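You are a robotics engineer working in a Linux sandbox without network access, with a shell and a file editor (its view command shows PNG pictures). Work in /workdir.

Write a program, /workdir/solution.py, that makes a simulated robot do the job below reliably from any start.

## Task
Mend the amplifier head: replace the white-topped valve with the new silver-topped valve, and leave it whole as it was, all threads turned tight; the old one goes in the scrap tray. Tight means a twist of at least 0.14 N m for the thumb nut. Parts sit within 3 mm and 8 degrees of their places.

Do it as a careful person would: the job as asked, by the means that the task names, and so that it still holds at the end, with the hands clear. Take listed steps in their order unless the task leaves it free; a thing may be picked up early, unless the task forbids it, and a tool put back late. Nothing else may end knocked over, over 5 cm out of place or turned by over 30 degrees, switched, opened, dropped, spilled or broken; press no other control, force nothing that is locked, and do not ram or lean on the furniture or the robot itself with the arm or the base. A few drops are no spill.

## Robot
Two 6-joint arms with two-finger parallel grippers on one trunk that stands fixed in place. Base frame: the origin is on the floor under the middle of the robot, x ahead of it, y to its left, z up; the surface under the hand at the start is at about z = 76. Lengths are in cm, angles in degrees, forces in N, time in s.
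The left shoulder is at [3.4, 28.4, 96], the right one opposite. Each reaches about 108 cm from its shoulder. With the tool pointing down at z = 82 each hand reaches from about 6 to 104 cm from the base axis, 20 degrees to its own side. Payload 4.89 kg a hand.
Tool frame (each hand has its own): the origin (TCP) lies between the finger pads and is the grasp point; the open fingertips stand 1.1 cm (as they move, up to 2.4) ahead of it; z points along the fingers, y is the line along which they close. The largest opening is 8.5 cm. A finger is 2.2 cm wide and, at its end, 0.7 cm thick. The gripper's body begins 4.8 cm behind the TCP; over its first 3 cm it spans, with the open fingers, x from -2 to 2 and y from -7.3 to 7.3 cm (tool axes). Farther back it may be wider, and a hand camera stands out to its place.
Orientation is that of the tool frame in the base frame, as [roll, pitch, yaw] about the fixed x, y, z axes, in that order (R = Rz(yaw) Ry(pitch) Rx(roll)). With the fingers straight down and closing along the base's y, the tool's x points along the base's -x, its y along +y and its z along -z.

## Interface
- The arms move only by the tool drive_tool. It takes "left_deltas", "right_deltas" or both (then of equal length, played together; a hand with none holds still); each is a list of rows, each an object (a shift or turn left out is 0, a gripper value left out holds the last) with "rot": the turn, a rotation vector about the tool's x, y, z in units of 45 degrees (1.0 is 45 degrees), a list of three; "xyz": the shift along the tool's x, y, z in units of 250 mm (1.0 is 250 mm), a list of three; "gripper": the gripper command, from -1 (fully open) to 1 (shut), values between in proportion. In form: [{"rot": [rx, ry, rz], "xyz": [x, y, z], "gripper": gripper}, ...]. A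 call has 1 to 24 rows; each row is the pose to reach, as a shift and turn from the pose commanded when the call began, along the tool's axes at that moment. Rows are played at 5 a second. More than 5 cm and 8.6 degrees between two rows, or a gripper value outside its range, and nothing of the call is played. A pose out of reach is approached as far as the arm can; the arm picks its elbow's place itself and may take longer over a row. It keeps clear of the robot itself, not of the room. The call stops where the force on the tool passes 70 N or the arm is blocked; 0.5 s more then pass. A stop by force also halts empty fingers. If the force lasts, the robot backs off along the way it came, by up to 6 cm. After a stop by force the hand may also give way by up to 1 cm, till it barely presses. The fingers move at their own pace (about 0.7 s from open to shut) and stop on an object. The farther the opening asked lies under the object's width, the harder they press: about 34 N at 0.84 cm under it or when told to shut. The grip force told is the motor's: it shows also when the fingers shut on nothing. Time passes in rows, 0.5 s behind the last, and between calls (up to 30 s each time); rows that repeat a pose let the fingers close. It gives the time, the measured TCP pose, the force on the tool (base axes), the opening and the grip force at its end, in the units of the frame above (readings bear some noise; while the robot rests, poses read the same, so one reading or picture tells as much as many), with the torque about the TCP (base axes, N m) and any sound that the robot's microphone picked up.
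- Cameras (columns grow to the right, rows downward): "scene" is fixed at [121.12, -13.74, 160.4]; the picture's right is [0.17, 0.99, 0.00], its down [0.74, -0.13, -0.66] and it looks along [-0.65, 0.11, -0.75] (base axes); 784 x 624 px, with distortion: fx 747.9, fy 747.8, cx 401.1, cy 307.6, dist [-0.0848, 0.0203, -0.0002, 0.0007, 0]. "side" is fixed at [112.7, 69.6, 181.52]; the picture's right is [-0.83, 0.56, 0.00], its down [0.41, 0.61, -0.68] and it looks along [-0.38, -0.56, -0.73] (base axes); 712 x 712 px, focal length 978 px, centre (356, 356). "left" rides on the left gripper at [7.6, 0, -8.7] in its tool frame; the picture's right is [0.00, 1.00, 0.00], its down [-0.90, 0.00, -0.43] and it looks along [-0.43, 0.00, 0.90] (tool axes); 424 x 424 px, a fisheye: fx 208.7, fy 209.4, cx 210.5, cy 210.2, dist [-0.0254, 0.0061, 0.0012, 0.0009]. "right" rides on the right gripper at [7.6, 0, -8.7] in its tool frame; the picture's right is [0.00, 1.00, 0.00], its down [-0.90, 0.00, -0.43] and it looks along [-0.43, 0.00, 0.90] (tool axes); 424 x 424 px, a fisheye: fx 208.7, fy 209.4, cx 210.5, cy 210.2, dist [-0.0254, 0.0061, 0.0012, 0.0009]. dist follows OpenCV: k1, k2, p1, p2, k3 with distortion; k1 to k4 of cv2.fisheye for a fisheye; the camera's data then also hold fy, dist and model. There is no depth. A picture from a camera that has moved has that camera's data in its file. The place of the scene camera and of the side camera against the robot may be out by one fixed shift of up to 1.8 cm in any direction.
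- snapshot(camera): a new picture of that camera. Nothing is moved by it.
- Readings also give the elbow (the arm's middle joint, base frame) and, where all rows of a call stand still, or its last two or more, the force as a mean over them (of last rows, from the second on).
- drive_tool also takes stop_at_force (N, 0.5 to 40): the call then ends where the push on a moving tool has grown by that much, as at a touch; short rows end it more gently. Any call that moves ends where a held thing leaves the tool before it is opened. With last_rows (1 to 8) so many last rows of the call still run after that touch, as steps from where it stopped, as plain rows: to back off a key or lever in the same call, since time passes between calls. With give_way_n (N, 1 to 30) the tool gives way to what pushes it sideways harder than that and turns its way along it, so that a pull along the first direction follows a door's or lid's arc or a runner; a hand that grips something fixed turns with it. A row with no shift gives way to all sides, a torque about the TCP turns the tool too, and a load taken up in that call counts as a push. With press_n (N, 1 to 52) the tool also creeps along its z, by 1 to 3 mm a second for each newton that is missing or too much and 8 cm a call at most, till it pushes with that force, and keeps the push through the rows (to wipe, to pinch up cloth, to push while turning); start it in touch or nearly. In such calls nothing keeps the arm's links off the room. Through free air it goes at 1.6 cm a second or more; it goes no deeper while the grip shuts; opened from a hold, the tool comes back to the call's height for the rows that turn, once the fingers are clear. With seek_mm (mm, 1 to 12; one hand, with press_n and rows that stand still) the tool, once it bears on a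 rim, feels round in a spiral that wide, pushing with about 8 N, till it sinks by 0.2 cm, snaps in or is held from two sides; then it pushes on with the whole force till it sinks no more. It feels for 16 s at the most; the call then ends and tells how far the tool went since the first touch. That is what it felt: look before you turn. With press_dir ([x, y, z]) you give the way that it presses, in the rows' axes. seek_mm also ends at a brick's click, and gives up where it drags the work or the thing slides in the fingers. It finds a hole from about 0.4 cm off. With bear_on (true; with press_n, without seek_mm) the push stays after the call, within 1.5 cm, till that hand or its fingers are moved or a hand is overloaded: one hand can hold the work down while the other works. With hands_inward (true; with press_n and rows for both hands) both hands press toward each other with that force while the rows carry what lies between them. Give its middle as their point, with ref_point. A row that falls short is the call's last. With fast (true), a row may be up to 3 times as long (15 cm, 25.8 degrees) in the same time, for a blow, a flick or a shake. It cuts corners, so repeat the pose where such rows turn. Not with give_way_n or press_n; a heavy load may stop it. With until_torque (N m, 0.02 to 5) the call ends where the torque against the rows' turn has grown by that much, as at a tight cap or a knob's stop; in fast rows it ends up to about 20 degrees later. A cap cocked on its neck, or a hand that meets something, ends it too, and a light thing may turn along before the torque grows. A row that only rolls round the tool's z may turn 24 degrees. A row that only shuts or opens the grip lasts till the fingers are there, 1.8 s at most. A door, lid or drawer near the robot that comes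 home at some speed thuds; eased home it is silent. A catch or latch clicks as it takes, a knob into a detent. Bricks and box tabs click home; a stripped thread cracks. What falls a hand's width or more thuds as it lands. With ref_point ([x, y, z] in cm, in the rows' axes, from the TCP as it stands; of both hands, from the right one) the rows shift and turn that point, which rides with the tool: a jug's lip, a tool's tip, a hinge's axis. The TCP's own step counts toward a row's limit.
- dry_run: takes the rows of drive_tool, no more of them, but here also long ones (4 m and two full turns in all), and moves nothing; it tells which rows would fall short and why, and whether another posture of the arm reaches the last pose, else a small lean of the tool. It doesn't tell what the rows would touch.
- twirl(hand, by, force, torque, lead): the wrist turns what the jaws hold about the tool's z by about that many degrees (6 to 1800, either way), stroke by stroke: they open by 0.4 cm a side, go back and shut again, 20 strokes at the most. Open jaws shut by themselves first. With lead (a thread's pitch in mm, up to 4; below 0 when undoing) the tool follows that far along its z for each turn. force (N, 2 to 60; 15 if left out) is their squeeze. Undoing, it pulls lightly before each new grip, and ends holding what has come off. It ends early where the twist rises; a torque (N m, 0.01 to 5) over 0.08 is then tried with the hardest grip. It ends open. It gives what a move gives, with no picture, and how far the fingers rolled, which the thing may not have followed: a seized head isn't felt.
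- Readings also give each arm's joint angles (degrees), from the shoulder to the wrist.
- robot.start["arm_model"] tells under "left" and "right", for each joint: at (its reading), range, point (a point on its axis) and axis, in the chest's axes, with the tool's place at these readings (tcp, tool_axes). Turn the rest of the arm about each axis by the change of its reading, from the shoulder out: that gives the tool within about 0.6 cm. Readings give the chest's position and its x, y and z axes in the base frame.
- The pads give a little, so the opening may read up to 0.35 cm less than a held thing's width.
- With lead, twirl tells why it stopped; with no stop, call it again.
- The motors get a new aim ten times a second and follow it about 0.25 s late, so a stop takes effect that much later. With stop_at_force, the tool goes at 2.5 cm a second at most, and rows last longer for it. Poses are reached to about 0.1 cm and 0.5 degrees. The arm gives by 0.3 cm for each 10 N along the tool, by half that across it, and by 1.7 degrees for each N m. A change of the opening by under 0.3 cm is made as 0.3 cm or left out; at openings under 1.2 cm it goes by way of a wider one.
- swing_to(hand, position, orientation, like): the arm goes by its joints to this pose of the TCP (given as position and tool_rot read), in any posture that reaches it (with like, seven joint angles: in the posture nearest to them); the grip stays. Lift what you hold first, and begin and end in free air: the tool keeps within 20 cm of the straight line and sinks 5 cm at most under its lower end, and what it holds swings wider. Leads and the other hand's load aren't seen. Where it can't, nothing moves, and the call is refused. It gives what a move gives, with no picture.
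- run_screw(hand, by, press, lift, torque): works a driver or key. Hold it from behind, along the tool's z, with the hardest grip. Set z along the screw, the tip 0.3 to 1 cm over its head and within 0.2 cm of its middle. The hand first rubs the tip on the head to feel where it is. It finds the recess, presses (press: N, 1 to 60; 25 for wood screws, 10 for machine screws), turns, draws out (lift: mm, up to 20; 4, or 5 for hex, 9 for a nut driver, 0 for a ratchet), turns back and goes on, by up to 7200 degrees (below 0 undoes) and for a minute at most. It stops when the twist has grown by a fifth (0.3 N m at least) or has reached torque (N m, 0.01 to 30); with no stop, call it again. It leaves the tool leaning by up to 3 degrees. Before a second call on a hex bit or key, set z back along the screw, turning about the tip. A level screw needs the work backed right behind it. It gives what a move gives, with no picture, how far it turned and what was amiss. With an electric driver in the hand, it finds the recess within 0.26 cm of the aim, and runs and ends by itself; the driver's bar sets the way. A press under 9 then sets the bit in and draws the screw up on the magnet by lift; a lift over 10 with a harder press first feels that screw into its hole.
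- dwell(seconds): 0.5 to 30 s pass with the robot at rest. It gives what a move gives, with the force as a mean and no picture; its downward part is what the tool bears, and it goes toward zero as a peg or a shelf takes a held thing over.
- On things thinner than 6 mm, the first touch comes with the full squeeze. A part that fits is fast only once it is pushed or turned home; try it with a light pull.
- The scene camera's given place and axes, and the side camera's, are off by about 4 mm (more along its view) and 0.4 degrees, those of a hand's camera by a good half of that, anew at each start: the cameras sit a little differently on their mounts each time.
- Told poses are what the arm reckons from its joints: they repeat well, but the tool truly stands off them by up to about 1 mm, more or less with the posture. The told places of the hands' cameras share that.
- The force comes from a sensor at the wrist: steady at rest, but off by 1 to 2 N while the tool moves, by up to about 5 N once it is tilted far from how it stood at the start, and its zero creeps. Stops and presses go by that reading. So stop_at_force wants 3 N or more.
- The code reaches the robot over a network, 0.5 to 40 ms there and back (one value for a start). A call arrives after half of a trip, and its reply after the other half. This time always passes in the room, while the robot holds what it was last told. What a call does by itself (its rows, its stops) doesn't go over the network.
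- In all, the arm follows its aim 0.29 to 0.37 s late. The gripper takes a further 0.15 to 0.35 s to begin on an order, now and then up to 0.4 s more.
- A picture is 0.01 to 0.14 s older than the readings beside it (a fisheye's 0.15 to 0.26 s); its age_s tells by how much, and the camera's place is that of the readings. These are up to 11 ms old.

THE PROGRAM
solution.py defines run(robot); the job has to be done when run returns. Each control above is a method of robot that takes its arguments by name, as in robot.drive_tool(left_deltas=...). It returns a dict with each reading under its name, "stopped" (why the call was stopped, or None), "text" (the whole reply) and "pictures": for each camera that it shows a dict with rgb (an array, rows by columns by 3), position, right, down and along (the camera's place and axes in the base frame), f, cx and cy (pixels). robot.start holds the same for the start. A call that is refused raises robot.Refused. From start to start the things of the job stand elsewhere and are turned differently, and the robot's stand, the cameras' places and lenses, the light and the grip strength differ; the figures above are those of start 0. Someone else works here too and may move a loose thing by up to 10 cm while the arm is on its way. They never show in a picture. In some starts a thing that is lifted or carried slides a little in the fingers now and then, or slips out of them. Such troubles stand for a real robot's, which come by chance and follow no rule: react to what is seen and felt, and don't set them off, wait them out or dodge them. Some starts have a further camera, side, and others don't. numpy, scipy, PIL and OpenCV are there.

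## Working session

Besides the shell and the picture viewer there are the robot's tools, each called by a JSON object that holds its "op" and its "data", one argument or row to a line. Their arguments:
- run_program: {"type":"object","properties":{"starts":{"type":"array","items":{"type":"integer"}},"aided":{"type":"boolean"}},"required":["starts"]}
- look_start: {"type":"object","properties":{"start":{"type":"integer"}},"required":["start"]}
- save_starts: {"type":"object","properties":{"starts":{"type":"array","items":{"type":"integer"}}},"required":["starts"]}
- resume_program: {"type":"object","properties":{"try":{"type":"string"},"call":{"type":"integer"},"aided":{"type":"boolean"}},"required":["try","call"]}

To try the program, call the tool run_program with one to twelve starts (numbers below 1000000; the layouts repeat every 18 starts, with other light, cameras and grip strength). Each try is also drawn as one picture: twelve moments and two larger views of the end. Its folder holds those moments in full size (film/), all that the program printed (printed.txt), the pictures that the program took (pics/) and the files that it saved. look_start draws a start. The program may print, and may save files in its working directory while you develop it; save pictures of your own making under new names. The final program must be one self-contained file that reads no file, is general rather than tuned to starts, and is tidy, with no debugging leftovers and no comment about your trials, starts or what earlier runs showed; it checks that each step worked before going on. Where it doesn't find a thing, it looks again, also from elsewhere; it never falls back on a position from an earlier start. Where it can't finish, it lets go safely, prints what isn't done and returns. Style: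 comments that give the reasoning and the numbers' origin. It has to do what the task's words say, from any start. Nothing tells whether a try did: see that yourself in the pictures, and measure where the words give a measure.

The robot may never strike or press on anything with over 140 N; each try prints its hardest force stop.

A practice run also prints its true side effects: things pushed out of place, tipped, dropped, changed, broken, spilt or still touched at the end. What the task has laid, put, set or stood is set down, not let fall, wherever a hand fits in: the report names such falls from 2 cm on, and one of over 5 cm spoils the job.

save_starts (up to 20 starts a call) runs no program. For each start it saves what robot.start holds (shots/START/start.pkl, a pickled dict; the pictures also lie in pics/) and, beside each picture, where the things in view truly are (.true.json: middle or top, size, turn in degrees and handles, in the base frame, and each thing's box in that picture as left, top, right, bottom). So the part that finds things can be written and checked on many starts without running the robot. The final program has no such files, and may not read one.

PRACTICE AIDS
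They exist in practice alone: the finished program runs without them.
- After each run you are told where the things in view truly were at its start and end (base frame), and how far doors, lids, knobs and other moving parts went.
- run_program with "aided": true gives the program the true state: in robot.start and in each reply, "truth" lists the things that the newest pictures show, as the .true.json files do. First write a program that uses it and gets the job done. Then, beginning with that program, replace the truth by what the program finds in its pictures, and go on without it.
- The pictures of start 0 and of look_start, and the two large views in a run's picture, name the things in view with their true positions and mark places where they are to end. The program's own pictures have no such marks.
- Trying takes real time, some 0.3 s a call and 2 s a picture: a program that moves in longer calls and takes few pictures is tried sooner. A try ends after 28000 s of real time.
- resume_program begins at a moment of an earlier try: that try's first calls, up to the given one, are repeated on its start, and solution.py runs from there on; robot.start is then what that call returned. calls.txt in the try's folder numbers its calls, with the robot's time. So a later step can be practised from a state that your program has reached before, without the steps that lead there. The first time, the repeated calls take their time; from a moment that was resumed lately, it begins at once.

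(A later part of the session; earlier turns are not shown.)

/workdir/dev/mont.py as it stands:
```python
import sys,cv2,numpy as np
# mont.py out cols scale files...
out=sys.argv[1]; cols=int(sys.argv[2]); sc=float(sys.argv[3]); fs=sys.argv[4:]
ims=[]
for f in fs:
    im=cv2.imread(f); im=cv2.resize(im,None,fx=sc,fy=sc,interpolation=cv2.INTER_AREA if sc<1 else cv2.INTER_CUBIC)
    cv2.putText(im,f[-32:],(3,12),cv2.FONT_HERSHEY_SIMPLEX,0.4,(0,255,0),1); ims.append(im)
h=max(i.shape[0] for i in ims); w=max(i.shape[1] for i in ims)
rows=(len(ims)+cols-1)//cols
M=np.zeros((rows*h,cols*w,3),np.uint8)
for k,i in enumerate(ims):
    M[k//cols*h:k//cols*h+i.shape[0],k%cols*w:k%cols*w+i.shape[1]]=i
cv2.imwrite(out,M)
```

View /workdir/dev/m1.png

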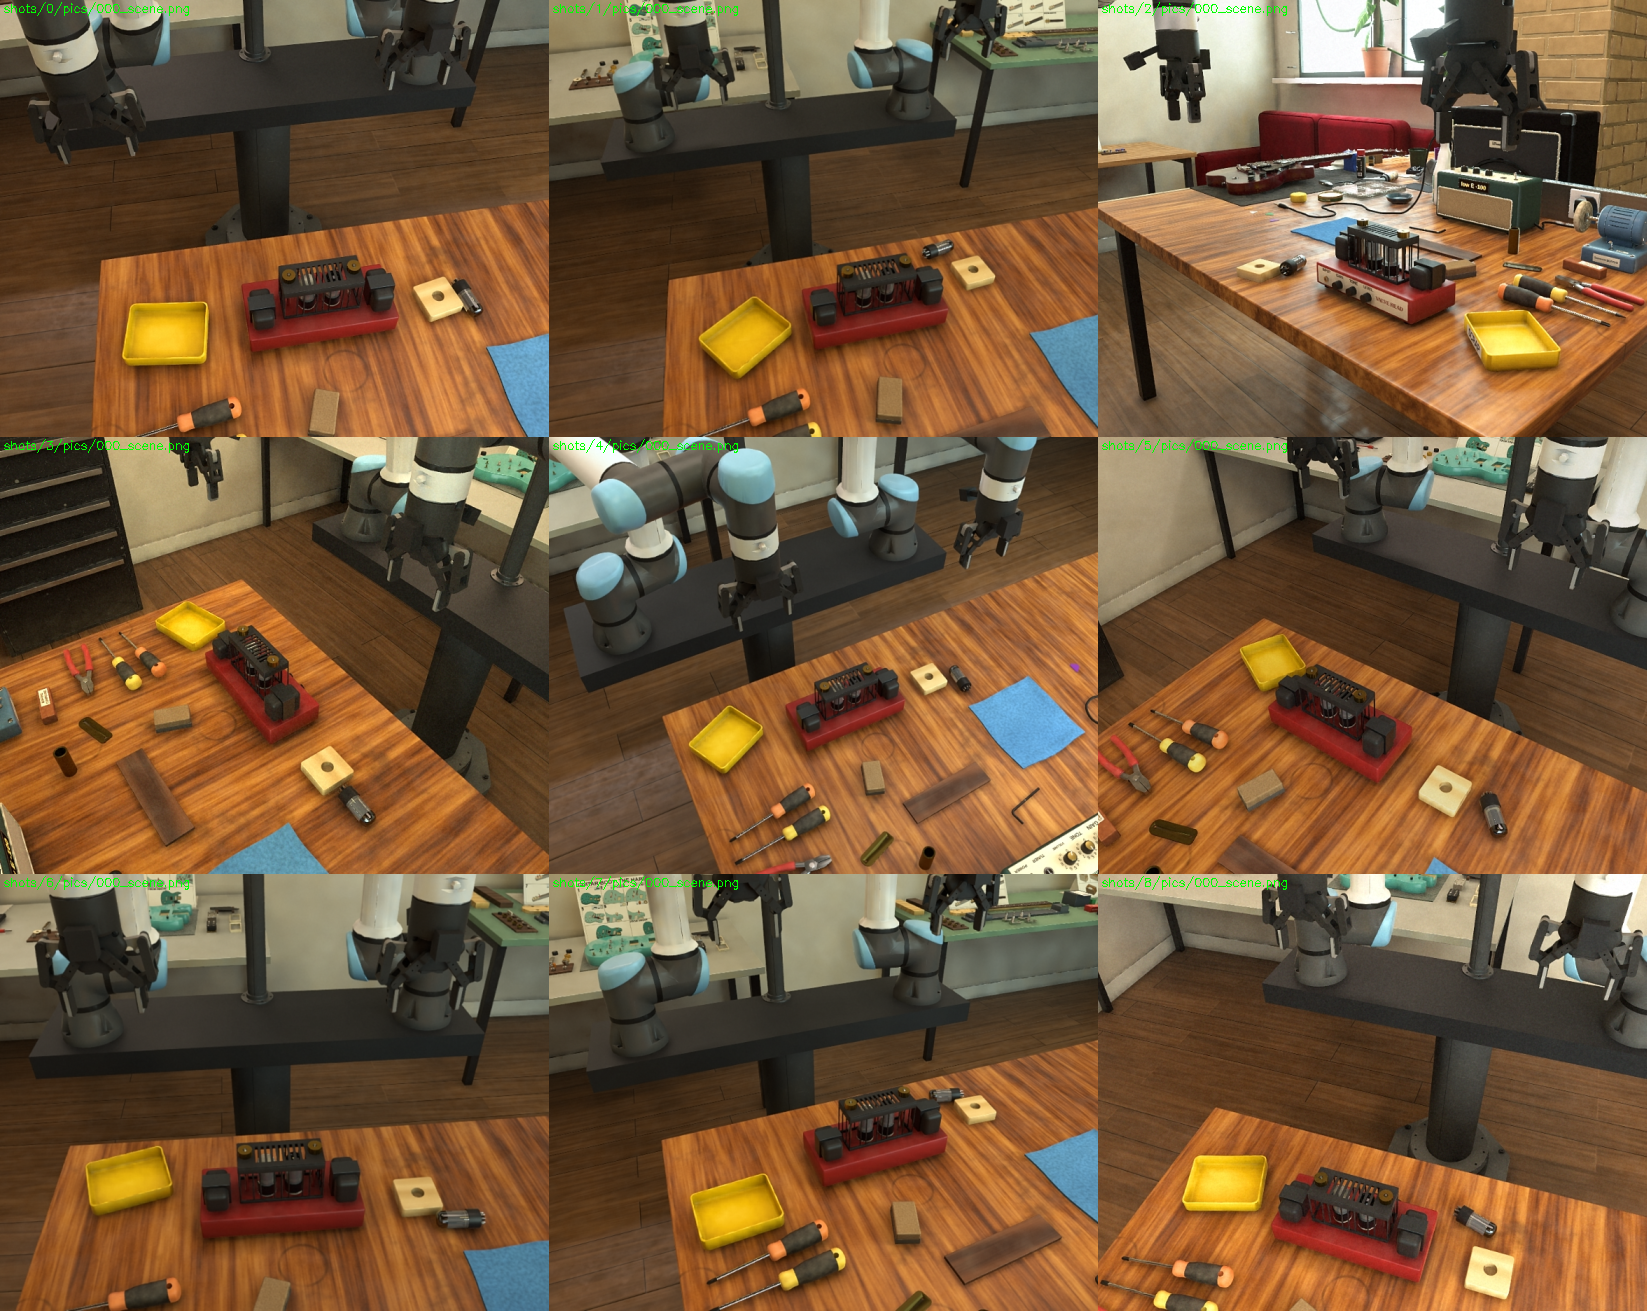

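View /workdir/dev/m2.png

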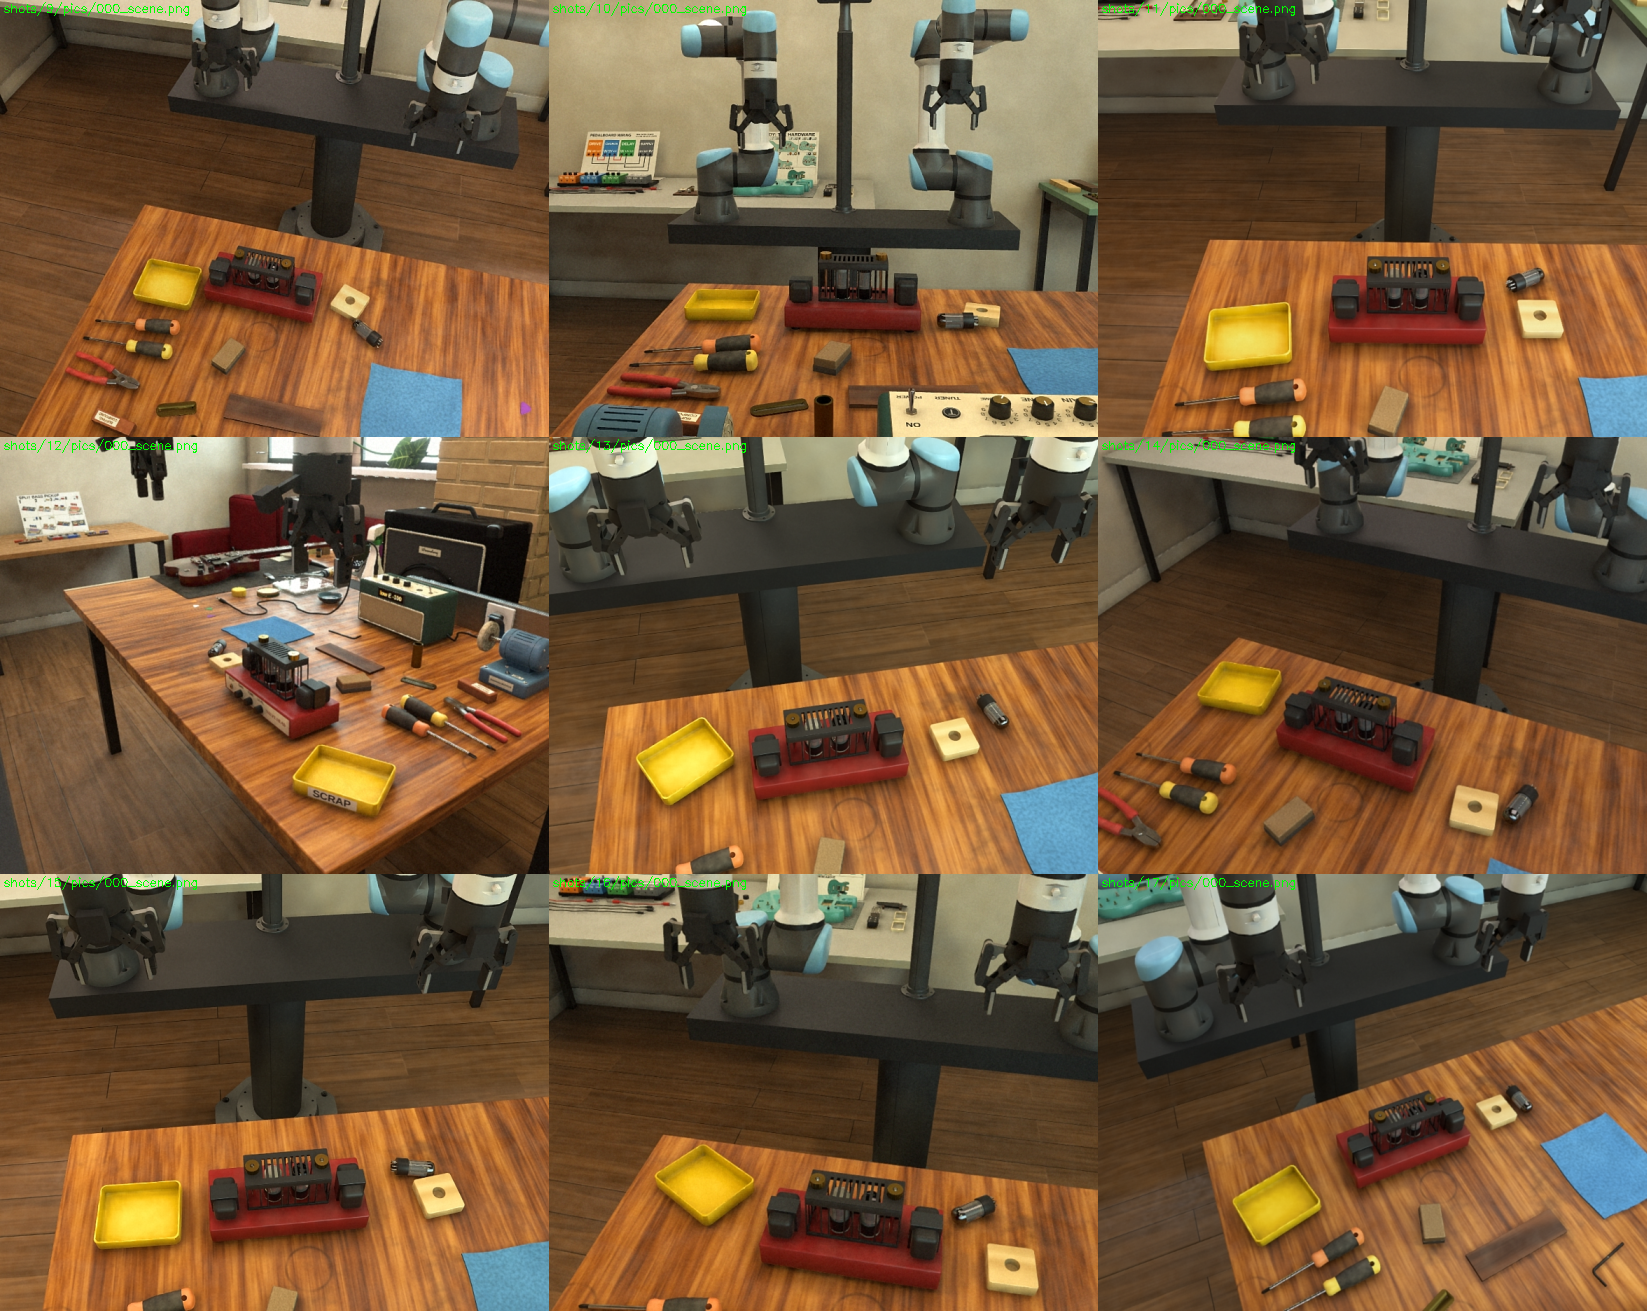

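```bash
cd /workdir; cat > dev/crop.py <<'E'
import sys,cv2,numpy as np
# crop.py out scale  file x0 y0 x1 y1 [file ...]
out=sys.argv[1]; sc=float(sys.argv[2]); a=sys.argv[3:]
ims=[]
for k in range(0,len(a),5):
    im=cv2.imread(a[k]); x0,y0,x1,y1=map(int,a[k+1:k+5])
    ims.append(cv2.resize(im[y0:y1,x0:x1],None,fx=sc,fy=sc,interpolation=cv2.INTER_CUBIC))
h=max(i.shape[0] for i in ims)
M=np.hstack([np.pad(i,((0,h-i.shape[0]),(0,4),(0,0))) for i in ims])
cv2.imwrite(out,M)
E
python3 dev/crop.py dev/c1.png 4 shots/2/pics/000_scene.png 180 300 530 480; python3 dev/crop.py dev/c2.png 4 shots/0/pics/000_side.png 210 330 480 670
```

```text
(no output)
```

View /workdir/dev/c1.png

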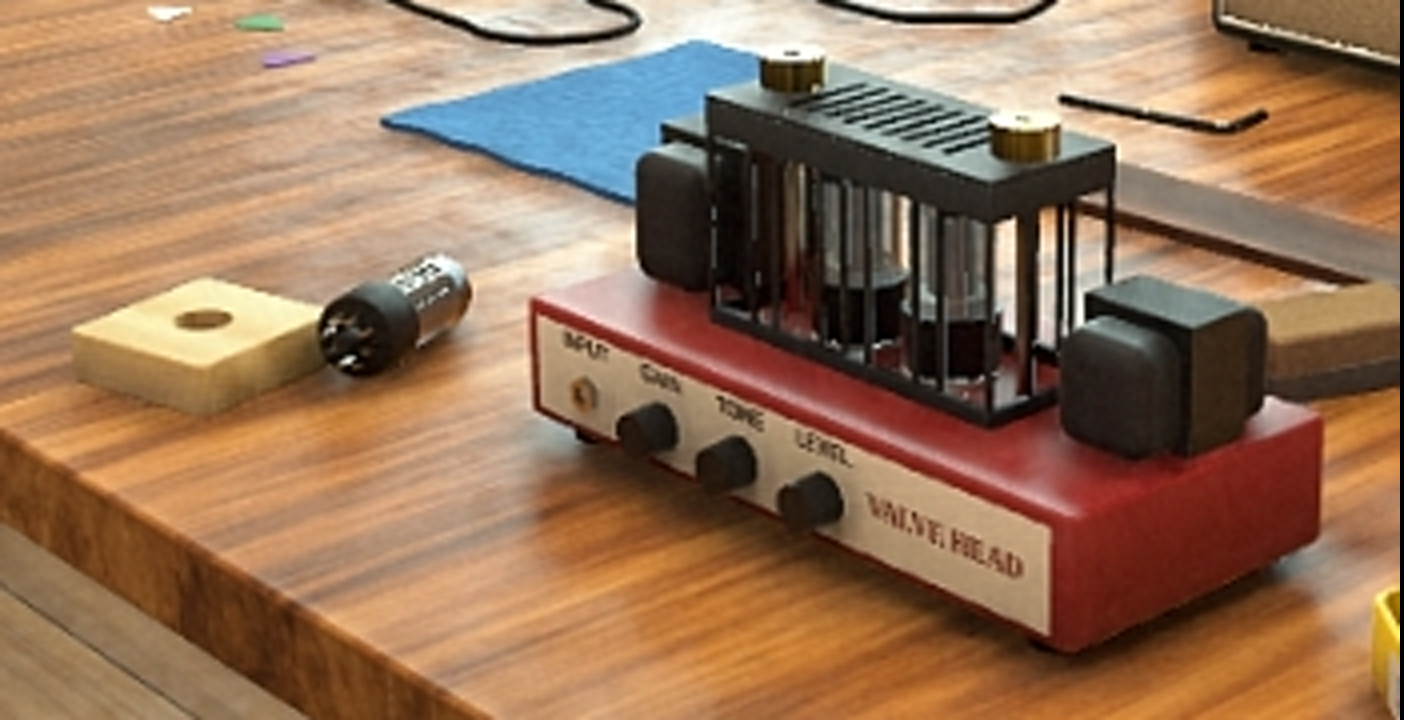

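View /workdir/dev/c2.png

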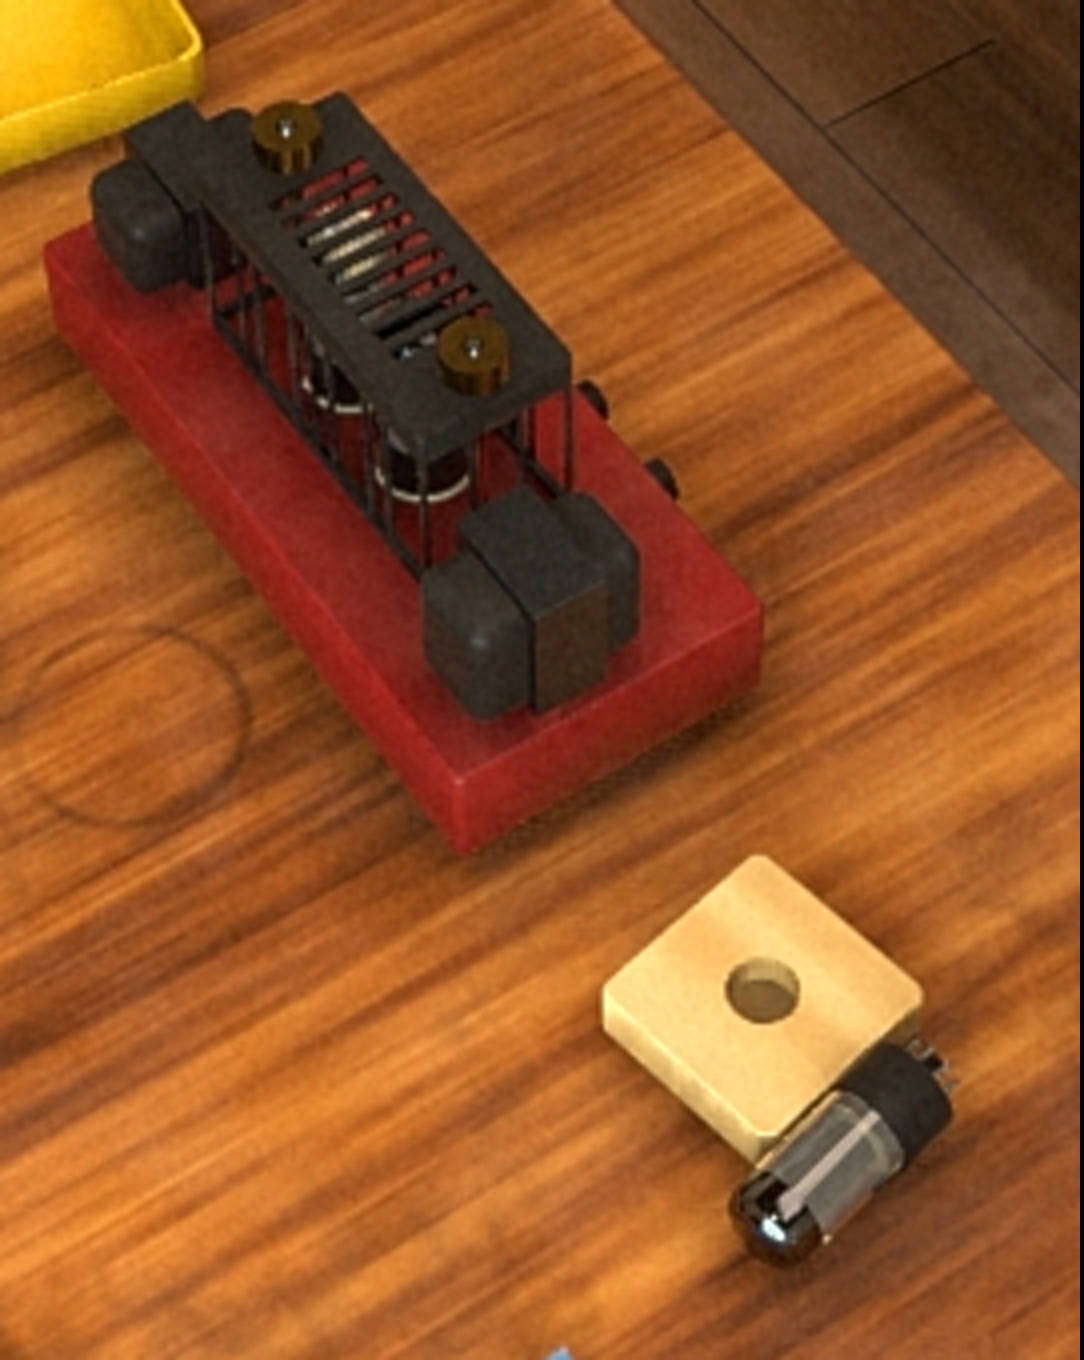

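```bash
cd /workdir; cat > dev/lib0.py <<'E'
import numpy as np, cv2, pickle, time
from scipy.spatial.transform import Rotation as Rot

def rpy(r): return Rot.from_euler('xyz', r, degrees=True).as_matrix()
def rotz(a): return Rot.from_euler('z', a, degrees=True).as_matrix()
def roty(a): return Rot.from_euler('y', a, degrees=True).as_matrix()
def rotx(a): return Rot.from_euler('x', a, degrees=True).as_matrix()
DOWN = np.diag([-1., 1., -1.])
def down(yaw=0, lean=0): return rotz(yaw) @ DOWN @ roty(lean)
def grip_of(w): return float(np.clip(1 - 2 * w / 8.5, -1, 1))

class Hand:
    def __init__(s, robot, name):
        s.robot, s.name = robot, name
        s.take(robot.start); s.sync()
    def take(s, r):
        n = s.name; s.last = r
        s.p = np.array(r[n + '_position'], float); s.R = rpy(r[n + '_tool_rot'])
        s.f = np.array(r[n + '_contact_force'], float); s.m = np.array(r[n + '_moment'], float)
        s.w = r[n + '_width']; s.gf = r[n + '_grasp_force']; s.q = r[n + '_joint angles']
        return r
    def sync(s): s.cp, s.cR = s.p.copy(), s.R.copy()
    def show(s, tag=''):
        r = s.last
        print(f"[{r['time_s']:.1f}] {s.name} {tag}: p={s.p} rot={r[s.name+'_tool_rot']} f={s.f} m={s.m} w={s.w} gf={s.gf} q={s.q} stop={r['stopped']}")
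    def rows(s, poses, grip=None):
        out = []
        for p, R in poses:
            row = {'xyz': (s.cR.T @ (p - s.cp) / 25).tolist(), 'rot': (Rot.from_matrix(s.cR.T @ R).as_rotvec(degrees=True) / 45).tolist()}
            if grip is not None: row['gripper'] = grip
            out.append(row)
        return out
    def play(s, poses, grip=None, **kw):
        r = s.take(s.robot.drive_tool(**{s.name + '_deltas': s.rows(poses, grip)}, **kw))
        if r['stopped'] or 'press_n' in kw or 'give_way_n' in kw: s.sync()
        else: s.cp, s.cR = np.array(poses[-1][0], float), poses[-1][1].copy()
        return r
    def path(s, p, R, step=4.5, astep=8.0, hold=0):
        p = s.cp if p is None else np.array(p, float); R = s.cR if R is None else R
        rv = Rot.from_matrix(s.cR.T @ R).as_rotvec()
        n = max(1, int(np.ceil(max(np.linalg.norm(p - s.cp) / step, np.degrees(np.linalg.norm(rv)) / astep))))
        return [(s.cp + (p - s.cp) * k / n, s.cR @ Rot.from_rotvec(rv * k / n).as_matrix()) for k in range(1, n + 1)] + [(p, R)] * hold
    def go(s, p=None, R=None, w=None, step=4.5, astep=8.0, hold=0, **kw):
        poses = s.path(p, R, step, astep, hold)
        for k in range(0, len(poses), 20):
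            r = s.play(poses[k:k + 20], None if w is None else grip_of(w), **kw)
            if r['stopped']: break
        return r
    def grip(s, w, n=1):
        return s.play([(s.cp, s.cR)] * n, grip_of(w))
    def snap(s):
        r = s.take(s.robot.snapshot(camera=s.name)) 
        return r['pictures'][s.name]

def things(r, name): return [t for t in r.get('truth', []) if t['name'] == name]
E
cat > dev/e1.py <<'E'
def run(robot):
    np.set_printoptions(precision=2, suppress=True, linewidth=200)
    L, R = Hand(robot, 'left'), Hand(robot, 'right')
    print(type(robot.start['truth']), str(robot.start['truth'])[:1500])
    print([a for a in dir(robot) if not a.startswith('_')])
    t0=time.time()
    r = R.go([73.5, -5, 100], down(0), hold=2); R.show('over')
    print(time.time()-t0, r.keys(), list(r['pictures'])); print(r['text'])
    t0=time.time()
    r = robot.snapshot(camera='right'); print(time.time()-t0,r.keys(), list(r['pictures'])); print(r['text'])
    R.go([73.5, -5.4, 93], down(0), hold=2); R.show('over')
    robot.snapshot(camera='right')
    R.go([66, -2, 93], down(0, 30), hold=2); R.show('over')
    robot.snapshot(camera='right')
    R.go([60, -25, 105], down(0), hold=2); R.show('over')
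    L.go([78, 27, 90], down(0), hold=2); L.show('over')
    robot.snapshot(camera='left')
    L.go([78, 27, 83], down(0), hold=2); L.show('over')
    robot.snapshot(camera='left')
E
cat dev/lib0.py dev/e1.py > solution.py
```

```text
(no output)
```

{"op": "run_program", "data": {
  "starts": [0],
  "aided": true
}}

```text
start 0: the program ran to its end; ended at 12 s after 11 calls; force stops 0; side effects: none; picture: runs/002_start0/film.png
truly, at the start (base frame, cm): valve cage middle [73.5, 0.0, 85.0], turned -90.0 degrees; silver-topped valve middle [73.5, 2.2, 84.2], turned -90.0 degrees; silver-topped valve middle [75.7, 27.7, 77.5], turned -65.0 degrees; thumb nut middle [73.5, 5.4, 89.5], turned -90.0 degrees; thumb nut middle [73.5, -5.4, 89.5], turned -90.0 degrees; white-topped valve middle [73.5, -2.2, 84.2], turned -90.0 degrees; scrap top [73.6, -27.0, 76.4], turned -98.0 degrees; scrap tray middle [73.6, -27.0, 77.4], turned -98.0 degrees; valve holder middle [74.7, 22.4, 77.0], turned -80.0 degrees; amp head middle [72.8, 0.0, 83.1], turned -90.0 degrees; cross screwdriver middle [90.0, -26.0, 77.5], turned -82.0 degrees
truly, at the end (base frame, cm): valve cage middle [73.5, 0.0, 85.0], turned -90.0 degrees; silver-topped valve middle [73.5, 2.2, 84.2], turned -90.0 degrees; silver-topped valve middle [75.7, 27.7, 77.5], turned -65.0 degrees; thumb nut middle [73.5, 5.4, 89.5], turned -90.0 degrees; thumb nut middle [73.5, -5.4, 89.5], turned -90.0 degrees; white-topped valve middle [73.5, -2.2, 84.2], turned -90.0 degrees; scrap top [73.6, -27.0, 76.4], turned -98.0 degrees; valve holder middle [74.7, 22.4, 77.0], turned -80.0 degrees; buffing cloth middle [95.3, 37.8, 76.3], its own corners [[84.6, 47.4, 76.3], [85.4,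 27.7, 76.3], [105.3, 28.5, 76.3], [104.5, 48.2, 76.3]], 100% lying open; amp head middle [72.8, 0.0, 83.1], turned -90.0 degrees; rosewood blank middle [102.0, 10.0, 76.3], turned -87.0 degrees; scrap tray middle [73.6, -27.0, 77.4], turned -98.0 degrees; sanding block middle [92.0, -3.0, 77.3], turned -20.0 degrees; guitar pick middle [88.1, 60.8, 76.1], turned 60.0 degrees; cross screwdriver middle [90.0, -26.0, 77.5], turned -82.0 degrees
, -20.4, 77.5]]}]
['Refused', 'start']
[2.5] right over: p=[ 73.45  -4.91 100.02] rot=[180.0, -0.1, -180.0] f=[-0.2 -0.4 -0.5] m=[ 0.07 -0.03  0.  ] w=8.53 gf=0.0 q=[18.8, 39.3, 0.0, 57.6, 96.8, 90.0, 18.8] stop=None
1.858647346496582 dict_keys(['stopped', 'text', 'time_s', 'left_position', 'left_tool_rot', 'left_contact_force', 'left_mean force', 'left_moment', 'left_width', 'left_grasp_force', 'left_joint angles', 'left_elbow', 'right_position', 'right_tool_rot', 'right_contact_force', 'right_mean force', 'right_moment', 'right_width', 'right_grasp_force', 'right_joint angles', 'right_elbow', "right joints allow a turn about the tool's z of", 'chest position', 'chest axes', 'truth', 'pictures']) []
time_s: 2.5
left_position: [52.54, 19.57, 110.13]
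left_tool_rot: [-179.9, -0.1, 180.0]
left_contact_force: [0.5, -0.1, 0.2]
left_mean force: [0.44, -0.29, 0.13]
left_moment: [0.0, 0.07, 0.01]
left_width: 8.53
left_grasp_force: 0.2
left_joint angles: [10.7, 1.3, 0.0, 94.8, 96.0, 89.9, 10.7]
left_elbow: [6.79, 41.11, 138.51]
right_position: [73.45, -4.91, 100.02]
right_tool_rot: [180.0, -0.1, -180.0]
right_contact_force: [-0.2, -0.4, -0.5]
right_mean force: [0.57, 0.43, -0.22]
right_moment: [0.07, -0.03, 0.0]
right_width: 8.53
right_grasp_force: 0.0
right_joint angles: [18.8, 39.3, 0.0, 57.6, 96.8, 90.0, 18.8]
right_elbow: [31.29, -32.71, 128.9]
right joints allow a turn about the tool's z of: [150.0, -190.0]
chest position: [0.0, 0.0, 96.0]
chest axes: [[1.0, 0.0001, 0.0], [-0.0001, 1.0, -0.0001], [0.0, 0.0001, 1.0]]
0.9045794010162354 dict_keys(['stopped', 'text', 'taken', 'truth', 'pictures']) ['right']
taken
[4.0] right over: p=[73.53 -5.33 93.08] rot=[180.0, -0.1, 179.9] f=[ 0.2 -0.1 -0.7] m=[ 0.04  0.06 -0.01] w=8.53 gf=0.1 q=[18.5, 41.1, 0.0, 64.7, 105.8, 90.0, 18.5] stop=None
[5.8] right over: p=[66.03 -1.98 93.04] rot=[180.0, -29.9, 180.0] f=[ 0.   2.5 -1.7] m=[-0.3   0.18  0.24] w=8.53 gf=0.0 q=[19.7, 52.0, 0.0, 42.9, 66.5, 80.3, 17.2] stop=None
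[8.1] right over: p=[ 59.97 -24.97 105.01] rot=[180.0, 0.0, 179.9] f=[ 0.1  0.2 -0.2] m=[-0.01  0.04 -0.02] w=8.53 gf=0.1 q=[3.8, 9.2, 0.0, 93.7, 102.9, 90.0, 3.8] stop=None
[10.7] left over: p=[78.02 27.09 89.98] rot=[-179.9, -0.1, 180.0] f=[ 0.4 -0.1  0.3] m=[0.   0.06 0.01] w=8.53 gf=0.1 q=[1.2, 38.1, 0.0, 74.8, 112.8, 89.9, 1.2] stop=None
[12.2] left over: p=[78.06 27.07 83.02] rot=[-179.9, -0.1, 180.0] f=[0.8 0.1 0.3] m=[-0.02  0.12  0.04] w=8.53 gf=0.0 q=[1.2, 42.5, 0.0, 78.3, 120.8, 89.9, 1.2] stop=None
```

```bash
cd /workdir; ls runs/002_start0 runs/002_start0/pics; cat runs/002_start0/calls.txt | cut -c1-300; cat runs/002_start0/pics/*right.json | head -3;  python3 dev/mont.py dev/m1.png 3 1.4 runs/002_start0/pics/00[1-9]*.png
```

```text
runs/002_start0:
calls.txt
film
film.png
pics
printed.txt
solution.py

runs/002_start0/pics:
000_left.json
000_left.png
000_right.json
000_right.png
000_scene.json
000_scene.png
000_side.json
000_side.png
002_right.json
002_right.png
004_right.json
004_right.png
007_right.json
007_right.png
010_left.json
010_left.png
013_left.json
013_left.png
1 2.5 s drive_tool
2 2.5 s snapshot
3 4.0 s drive_tool
4 4.0 s snapshot
5 5.8 s drive_tool
6 5.8 s snapshot
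7 8.1 s drive_tool
8 10.7 s drive_tool
9 10.7 s snapshot
10 12.2 s drive_tool
11 12.2 s snapshot
{"position": [54.24, -30.88, 119.12], "right": [0.0007, 1.0, -0.0003], "down": [0.9034, -0.0005, 0.4289], "along": [0.4289, -0.0006, -0.9034], "f": 208.7, "cx": 210.5, "cy": 210.2, "fy": 209.4, "dist": [-0.0254, 0.0061, 0.0012, 0.0009], "model": "fisheye", "age_s": 0.234}{"position": [65.83, -4.93, 108.64], "right": [0.0005, 1.0, -0.0004], "down": [0.9035, -0.0003, 0.4286], "along": [0.4286, -0.0005, -0.9035], "f": 208.7, "cx": 210.5, "cy": 210.2, "fy": 209.4, "dist": [-0.0254, 0.0061, 0.0012, 0.0009], "model": "fisheye", "age_s": 0.243}{"position": [65.85, -5.38, 101.69], "right": [0.0012, 1.0, -0.0005], "down": [0.9033, -0.0008, 0.4291], "along": [0.4291, -0.0009, -0.9033], "f": 208.7, "cx": 210.5, "cy": 210.2, "fy": 209.4, "dist": [-0.0254, 0.0061, 0.0012, 0.0009], "model": "fisheye", "age_s": 0.235}{"position": [63.68, -2.02, 104.31], "right": [-0.0008, 1.0, 0.0004], "down": [0.9971, 0.0008, -0.0769], "along": [-0.0769, 0.0004, -0.9971], "f": 208.7, "cx": 210.5, "cy": 210.2, "fy": 209.4, "dist": [-0.0254, 0.0061, 0.0012, 0.0009], "model": "fisheye", "age_s": 0.227}
```

View /workdir/dev/m1.png

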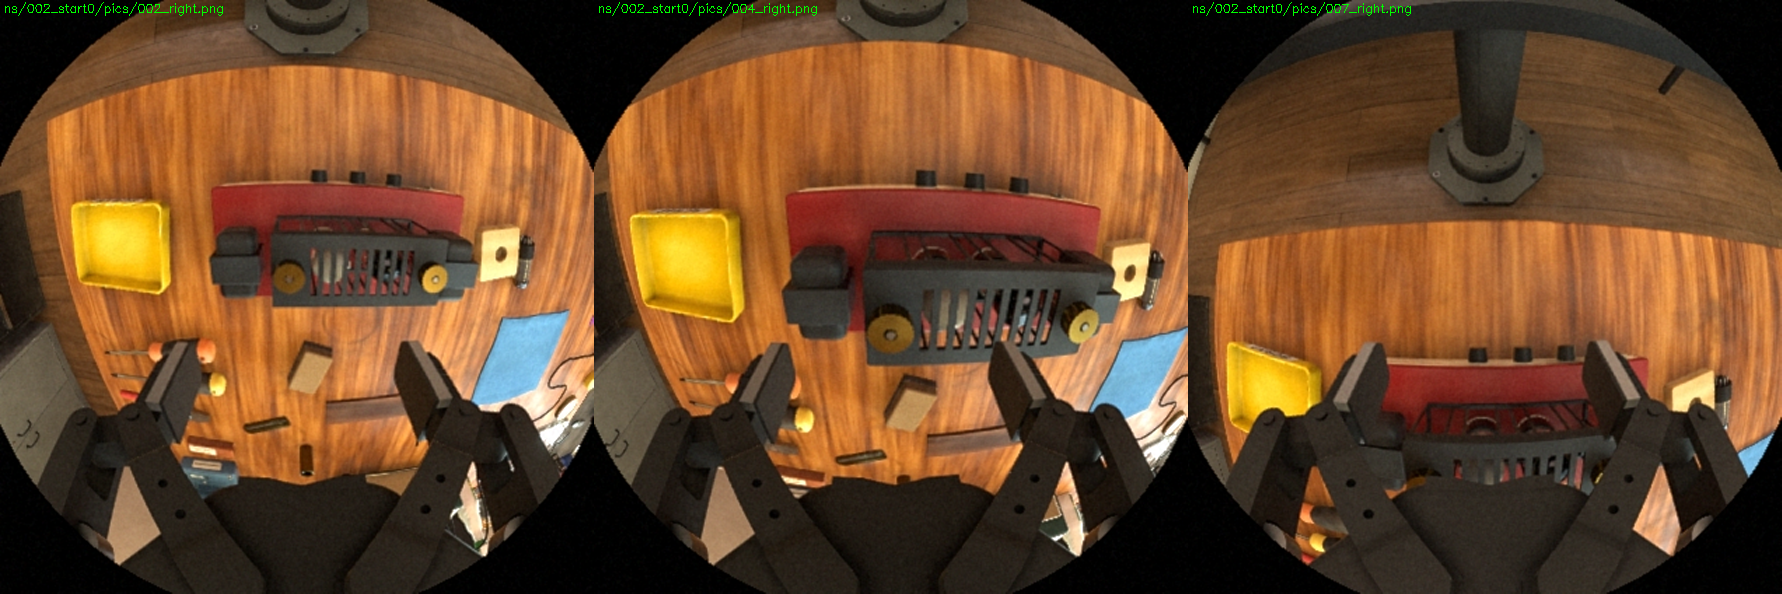

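```bash
cd /workdir; python3 dev/crop.py dev/c1.png 4 runs/002_start0/pics/010_left.png 110 130 310 330 runs/002_start0/pics/013_left.png 110 110 310 330; head -c 2500 runs/002_start0/printed.txt
```

```text
<class 'list'> [{'name': 'valve cage', 'centre': [73.5, 0.0, 85.0], 'size': [13.4, 5.6, 8.0], 'yaw': -90.0, 'tilt': 0, 'foot_top_z': [81.0, 89.0]}, {'name': 'silver-topped valve', 'centre': [73.5, 2.2, 84.2], 'size': [3.2, 3.2, 8.0], 'yaw': -90.0, 'tilt': 0, 'foot_top_z': [80.2, 88.2]}, {'name': 'silver-topped valve', 'centre': [75.7, 27.7, 77.5], 'size': [3.2, 3.2, 8.0], 'yaw': -65.0, 'tilt': 92, 'foot_top_z': [75.5, 79.5]}, {'name': 'thumb nut', 'centre': [73.5, 5.4, 89.5], 'size': [2.2, 2.2, 1.1], 'yaw': -90.0, 'tilt': 0, 'foot_top_z': [89.0, 90.1]}, {'name': 'thumb nut', 'centre': [73.5, -5.4, 89.5], 'size': [2.2, 2.2, 1.1], 'yaw': -90.0, 'tilt': 0, 'foot_top_z': [89.0, 90.1]}, {'name': 'white-topped valve', 'centre': [73.5, -2.2, 84.2], 'size': [3.2, 3.2, 8.0], 'yaw': -90.0, 'tilt': 0, 'foot_top_z': [80.2, 88.2]}, {'name': 'scrap', 'top': [73.6, -27.0, 76.4], 'size': [13.4, 10.4], 'yaw': -98.0}, {'name': 'scrap tray', 'centre': [73.6, -27.0, 77.4], 'size': [14.0, 11.0, 2.8], 'yaw': -98.0, 'tilt': 0, 'foot_top_z': [76.0, 78.8]}, {'name': 'valve holder', 'centre': [74.7, 22.4, 77.0], 'size': [7.0, 7.0, 2.0], 'yaw': -80.0, 'tilt': 0, 'foot_top_z': [76.0, 78.0]}, {'name': 'amp head', 'centre': [72.8, 0.0, 83.1], 'size': [26.0, 12.9, 14.2], 'yaw': -90.0, 'tilt': 0, 'foot_top_z': [76.0, 90.2]}, {'name': 'cross screwdriver', 'centre': [90.0, -26.0, 77.5], 'size': [20.4, 3.4, 3.1], 'yaw': -82.0, 'tilt': 0, 'foot_top_z': [76.0, 79.1], 'handles': [[89.2, -20.4, 77.5]]}]
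['Refused', 'start']
[2.5] right over: p=[ 73.45  -4.91 100.02] rot=[180.0, -0.1, -180.0] f=[-0.2 -0.4 -0.5] m=[ 0.07 -0.03  0.  ] w=8.53 gf=0.0 q=[18.8, 39.3, 0.0, 57.6, 96.8, 90.0, 18.8] stop=None
1.858647346496582 dict_keys(['stopped', 'text', 'time_s', 'left_position', 'left_tool_rot', 'left_contact_force', 'left_mean force', 'left_moment', 'left_width', 'left_grasp_force', 'left_joint angles', 'left_elbow', 'right_position', 'right_tool_rot', 'right_contact_force', 'right_mean force', 'right_moment', 'right_width', 'right_grasp_force', 'right_joint angles', 'right_elbow', "right joints allow a turn about the tool's z of", 'chest position', 'chest axes', 'truth', 'pictures']) []
time_s: 2.5
left_position: [52.54, 19.57, 110.13]
left_tool_rot: [-179.9, -0.1, 180.0]
left_contact_force: [0.5, -0.1, 0.2]
left_mean force: [0.44, -0.29, 0.13]
left_moment: [0.0, 0.07, 0.01]
left_width: 8.53
left_grasp_force: 0.2
left_joint angles: [10.7, 1.3, 0.0, 94.8, 96.0, 89.9, 10.7]
left_elbow: [6.79, 41.11, 1
```

View /workdir/dev/c1.png

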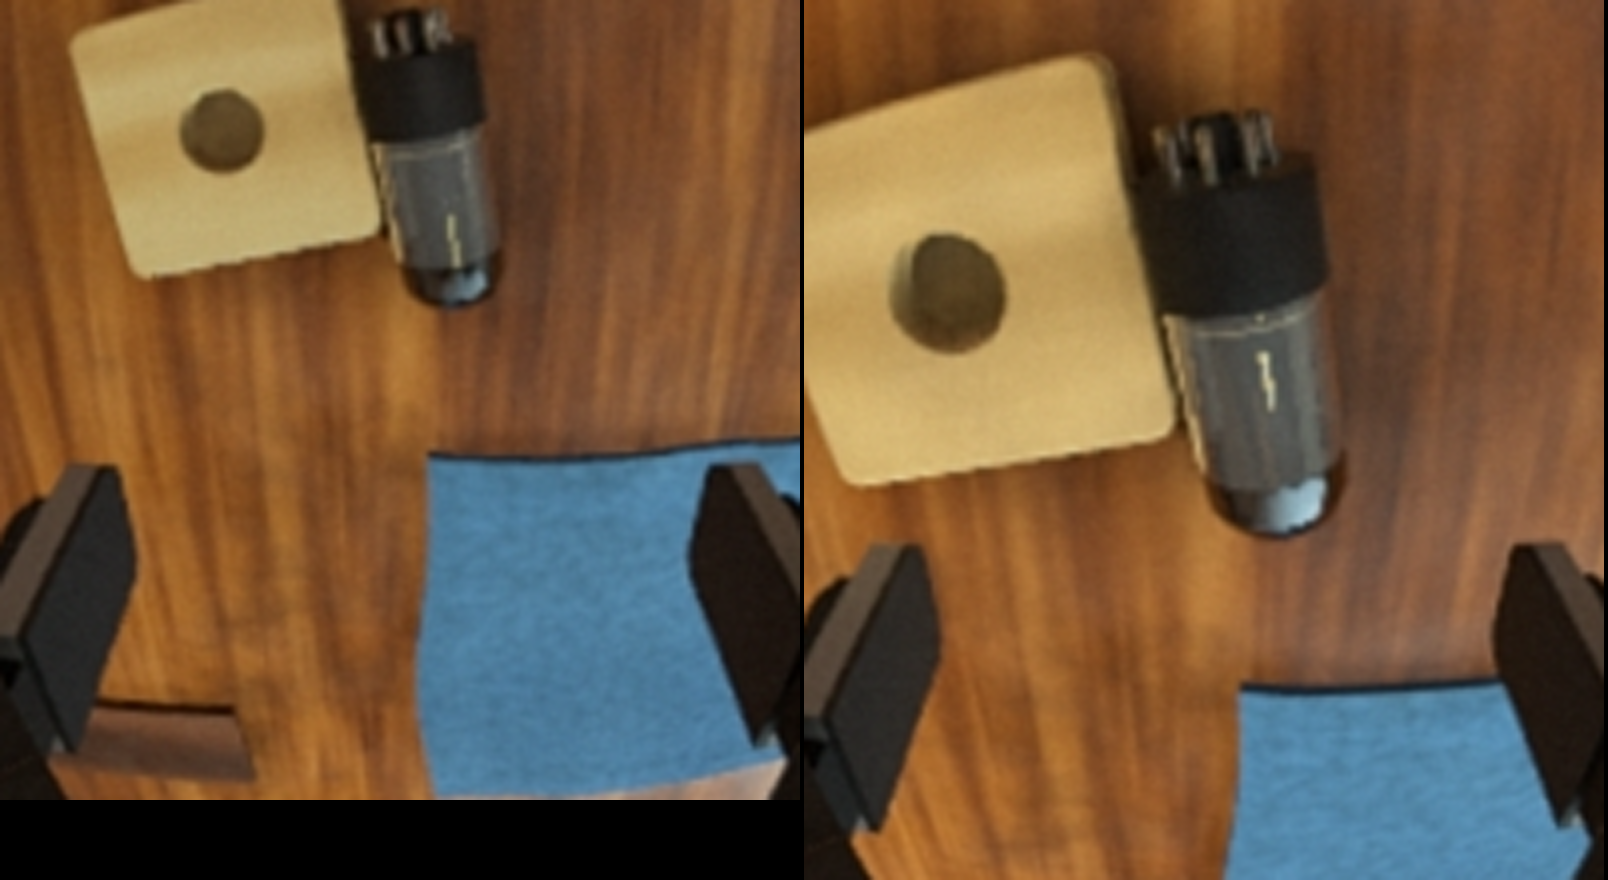

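```bash
cd /workdir; cat > dev/e2.py <<'E'
def run(robot):
    np.set_printoptions(precision=2, suppress=True, linewidth=200)
    L, R = Hand(robot, 'left'), Hand(robot, 'right')
    for w in (8.5, 6.0, 3.2, 2.2, 0.0):
        R.go([58, -15, 80], down(0), w=w, hold=4); 
        R.go([58, -15, 76], step=0.3, stop_at_force=4); R.show(f'touch {w}')
        r = R.take(robot.dwell(seconds=0.5)); print(r['right_mean force'], R.p)
    R.go([58, -15, 98], w=4.5)
    R.go([73.5, -5.4, 98], down(0))
    R.go([73.5, -5.4, 91.6], hold=2); R.show('at nut')
    robot.snapshot(camera='right')
    for k in range(4):
        r = R.take(robot.twirl(hand='right', by=-1800, lead=-0.8, force=20)); R.sync(); R.show('twirl'); print(r['text'])
        print({k:v for k,v in r.items() if k not in ('text','truth','pictures') and not k.startswith(('left','right_','chest'))})
        r = robot.snapshot(camera='right'); print(things(r,'thumb nut'))
        if R.w < 2.4: break
E
cat dev/lib0.py dev/e2.py > solution.py
```

```text
(no output)
```

{"op": "run_program", "data": {
  "starts": [0],
  "aided": true
}}

```text
start 0: the program ran to its end; ended at 220 s after 25 calls; force stops 0; side effects: va nut1 is still touched; picture: runs/003_start0/film.png
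truly, at the start (base frame, cm): valve cage middle [73.5, 0.0, 85.0], turned -90.0 degrees; silver-topped valve middle [73.5, 2.2, 84.2], turned -90.0 degrees; silver-topped valve middle [75.7, 27.7, 77.5], turned -65.0 degrees; thumb nut middle [73.5, 5.4, 89.5], turned -90.0 degrees; thumb nut middle [73.5, -5.4, 89.5], turned -90.0 degrees; white-topped valve middle [73.5, -2.2, 84.2], turned -90.0 degrees; scrap top [73.6, -27.0, 76.4], turned -98.0 degrees; scrap tray middle [73.6, -27.0, 77.4], turned -98.0 degrees; valve holder middle [74.7, 22.4, 77.0], turned -80.0 degrees; amp head middle [72.8, 0.0, 83.1], turned -90.0 degrees; cross screwdriver middle [90.0, -26.0, 77.5], turned -82.0 degrees
truly, at the end (base frame, cm): valve cage middle [73.5, 0.0, 85.0], turned -90.0 degrees; silver-topped valve middle [73.5, 2.2, 84.2], turned -90.0 degrees; silver-topped valve middle [75.7, 27.7, 77.5], turned -65.0 degrees; thumb nut middle [73.5, 5.4, 89.5], turned -90.0 degrees; thumb nut middle [73.5, -5.4, 90.7], turned 79.0 degrees; white-topped valve middle [73.5, -2.2, 84.2], turned -90.0 degrees; scrap top [73.6, -27.0, 76.4], turned -98.0 degrees; amp head middle [72.8, 0.0, 83.1], turned -90.0 degrees; sanding block middle [92.0, -3.0, 77.3], turned -20.0 degrees; scrap tray middle [73.6, -27.0, 77.4], turned -98.0 degrees; cross screwdriver middle [90.0, -26.0, 77.5], turned -82.0 degrees; valve holder middle [74.7, 22.4, 77.0], turned -80.0 degrees; flat screwdriver middle [95.5, -26.0, 77.5], turned -86.0 degrees; rosewood blank middle [102.0, 10.0, 76.3], turned -87.0 degrees; brass control plate middle [106.0, -10.0, 76.1], turned -70.0 degrees; brass slide middle [113.0, -3.0, 79.0], turned -90.0 degrees
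top=None
time_s: 174.0
left_position: [52.53, 19.52, 110.14]
left_tool_rot: [-179.9, -0.1, 180.0]
left_contact_force: [0.6, -0.7, -0.1]
left_mean force: [0.71, -0.66, 0.04]
left_moment: [0.08, 0.08, 0.0]
left_width: 8.53
left_grasp_force: 0.0
left_joint angles: [10.7, 1.3, 0.0, 94.8, 96.0, 89.9, 10.7]
left_elbow: [6.79, 41.11, 138.51]
right_position: [73.44, -5.4, 92.12]
right_tool_rot: [-179.8, -0.5, -10.4]
right_contact_force: [0.0, 0.1, 0.5]
right_mean force: [-0.04, 0.09, 0.37]
right_moment: [0.0, 0.05, -0.01]
right_width: 3.29
right_grasp_force: 0.0
right_joint angles: [18.5, 41.1, 0.0, 66.4, 108.1, 90.1, -151.2]
right_elbow: [32.28, -32.5, 128.02]
chest position: [0.0, -0.01, 96.0]
chest axes: [[1.0, 0.0, 0.0], [0.0, 1.0, 0.0], [0.0, 0.0, 1.0]]
fingers rolled: -900.0
strokes: 6
{'stopped': None, 'time_s': 174.0, 'fingers rolled': -900.0, 'strokes': 6}
[{'name': 'thumb nut', 'centre': [73.5, 5.4, 89.5], 'size': [2.2, 2.2, 1.1], 'yaw': -90.0, 'tilt': 0, 'foot_top_z': [89.0, 90.1]}, {'name': 'thumb nut', 'centre': [73.5, -5.4, 90.0], 'size': [2.2, 2.2, 1.1], 'yaw': -100.0, 'tilt': 0, 'foot_top_z': [89.5, 90.6]}]
[219.7] right twirl: p=[73.4  -5.34 92.69] rot=[-179.4, -0.7, -10.4] f=[ 0.8 -0.6 -0.7] m=[ 0.09  0.13 -0.01] w=2.2 gf=33.5 q=[18.4, 40.6, 0.0, 66.4, 107.9, 89.8, -151.2] stop=it has come off its thread and is still held
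time_s: 219.7
left_position: [52.54, 19.52, 110.14]
left_tool_rot: [-179.9, -0.1, 180.0]
left_contact_force: [0.8, -0.8, 0.0]
left_moment: [0.07, 0.11, 0.01]
left_width: 8.53
left_grasp_force: 0.1
left_joint angles: [10.7, 1.3, 0.0, 94.8, 96.0, 89.9, 10.7]
left_elbow: [6.79, 41.11, 138.51]
right_position: [73.4, -5.34, 92.69]
right_tool_rot: [-179.4, -0.7, -10.4]
right_contact_force: [0.8, -0.6, -0.7]
right_moment: [0.09, 0.13, -0.01]
right_width: 2.2
right_grasp_force: 33.5
right_joint angles: [18.4, 40.6, 0.0, 66.4, 107.9, 89.8, -151.2]
right_elbow: [32.02, -32.62, 128.3]
chest position: [0.0, -0.01, 96.0]
chest axes: [[1.0, 0.0, 0.0], [0.0, 1.0, 0.0], [0.0, 0.0, 1.0]]
fingers rolled: -540.0
strokes: 4
stopped: it has come off its thread and is still held
{'stopped': 'it has come off its thread and is still held', 'time_s': 219.7, 'fingers rolled': -540.0, 'strokes': 4}
[{'name': 'thumb nut', 'centre': [73.5, 5.4, 89.5], 'size': [2.2, 2.2, 1.1], 'yaw': -90.0, 'tilt': 0, 'foot_top_z': [89.0, 90.1]}, {'name': 'thumb nut', 'centre': [73.5, -5.4, 90.7], 'size': [2.2, 2.2, 1.1], 'yaw': 79.0, 'tilt': 2, 'foot_top_z': [90.1, 91.2]}]
```

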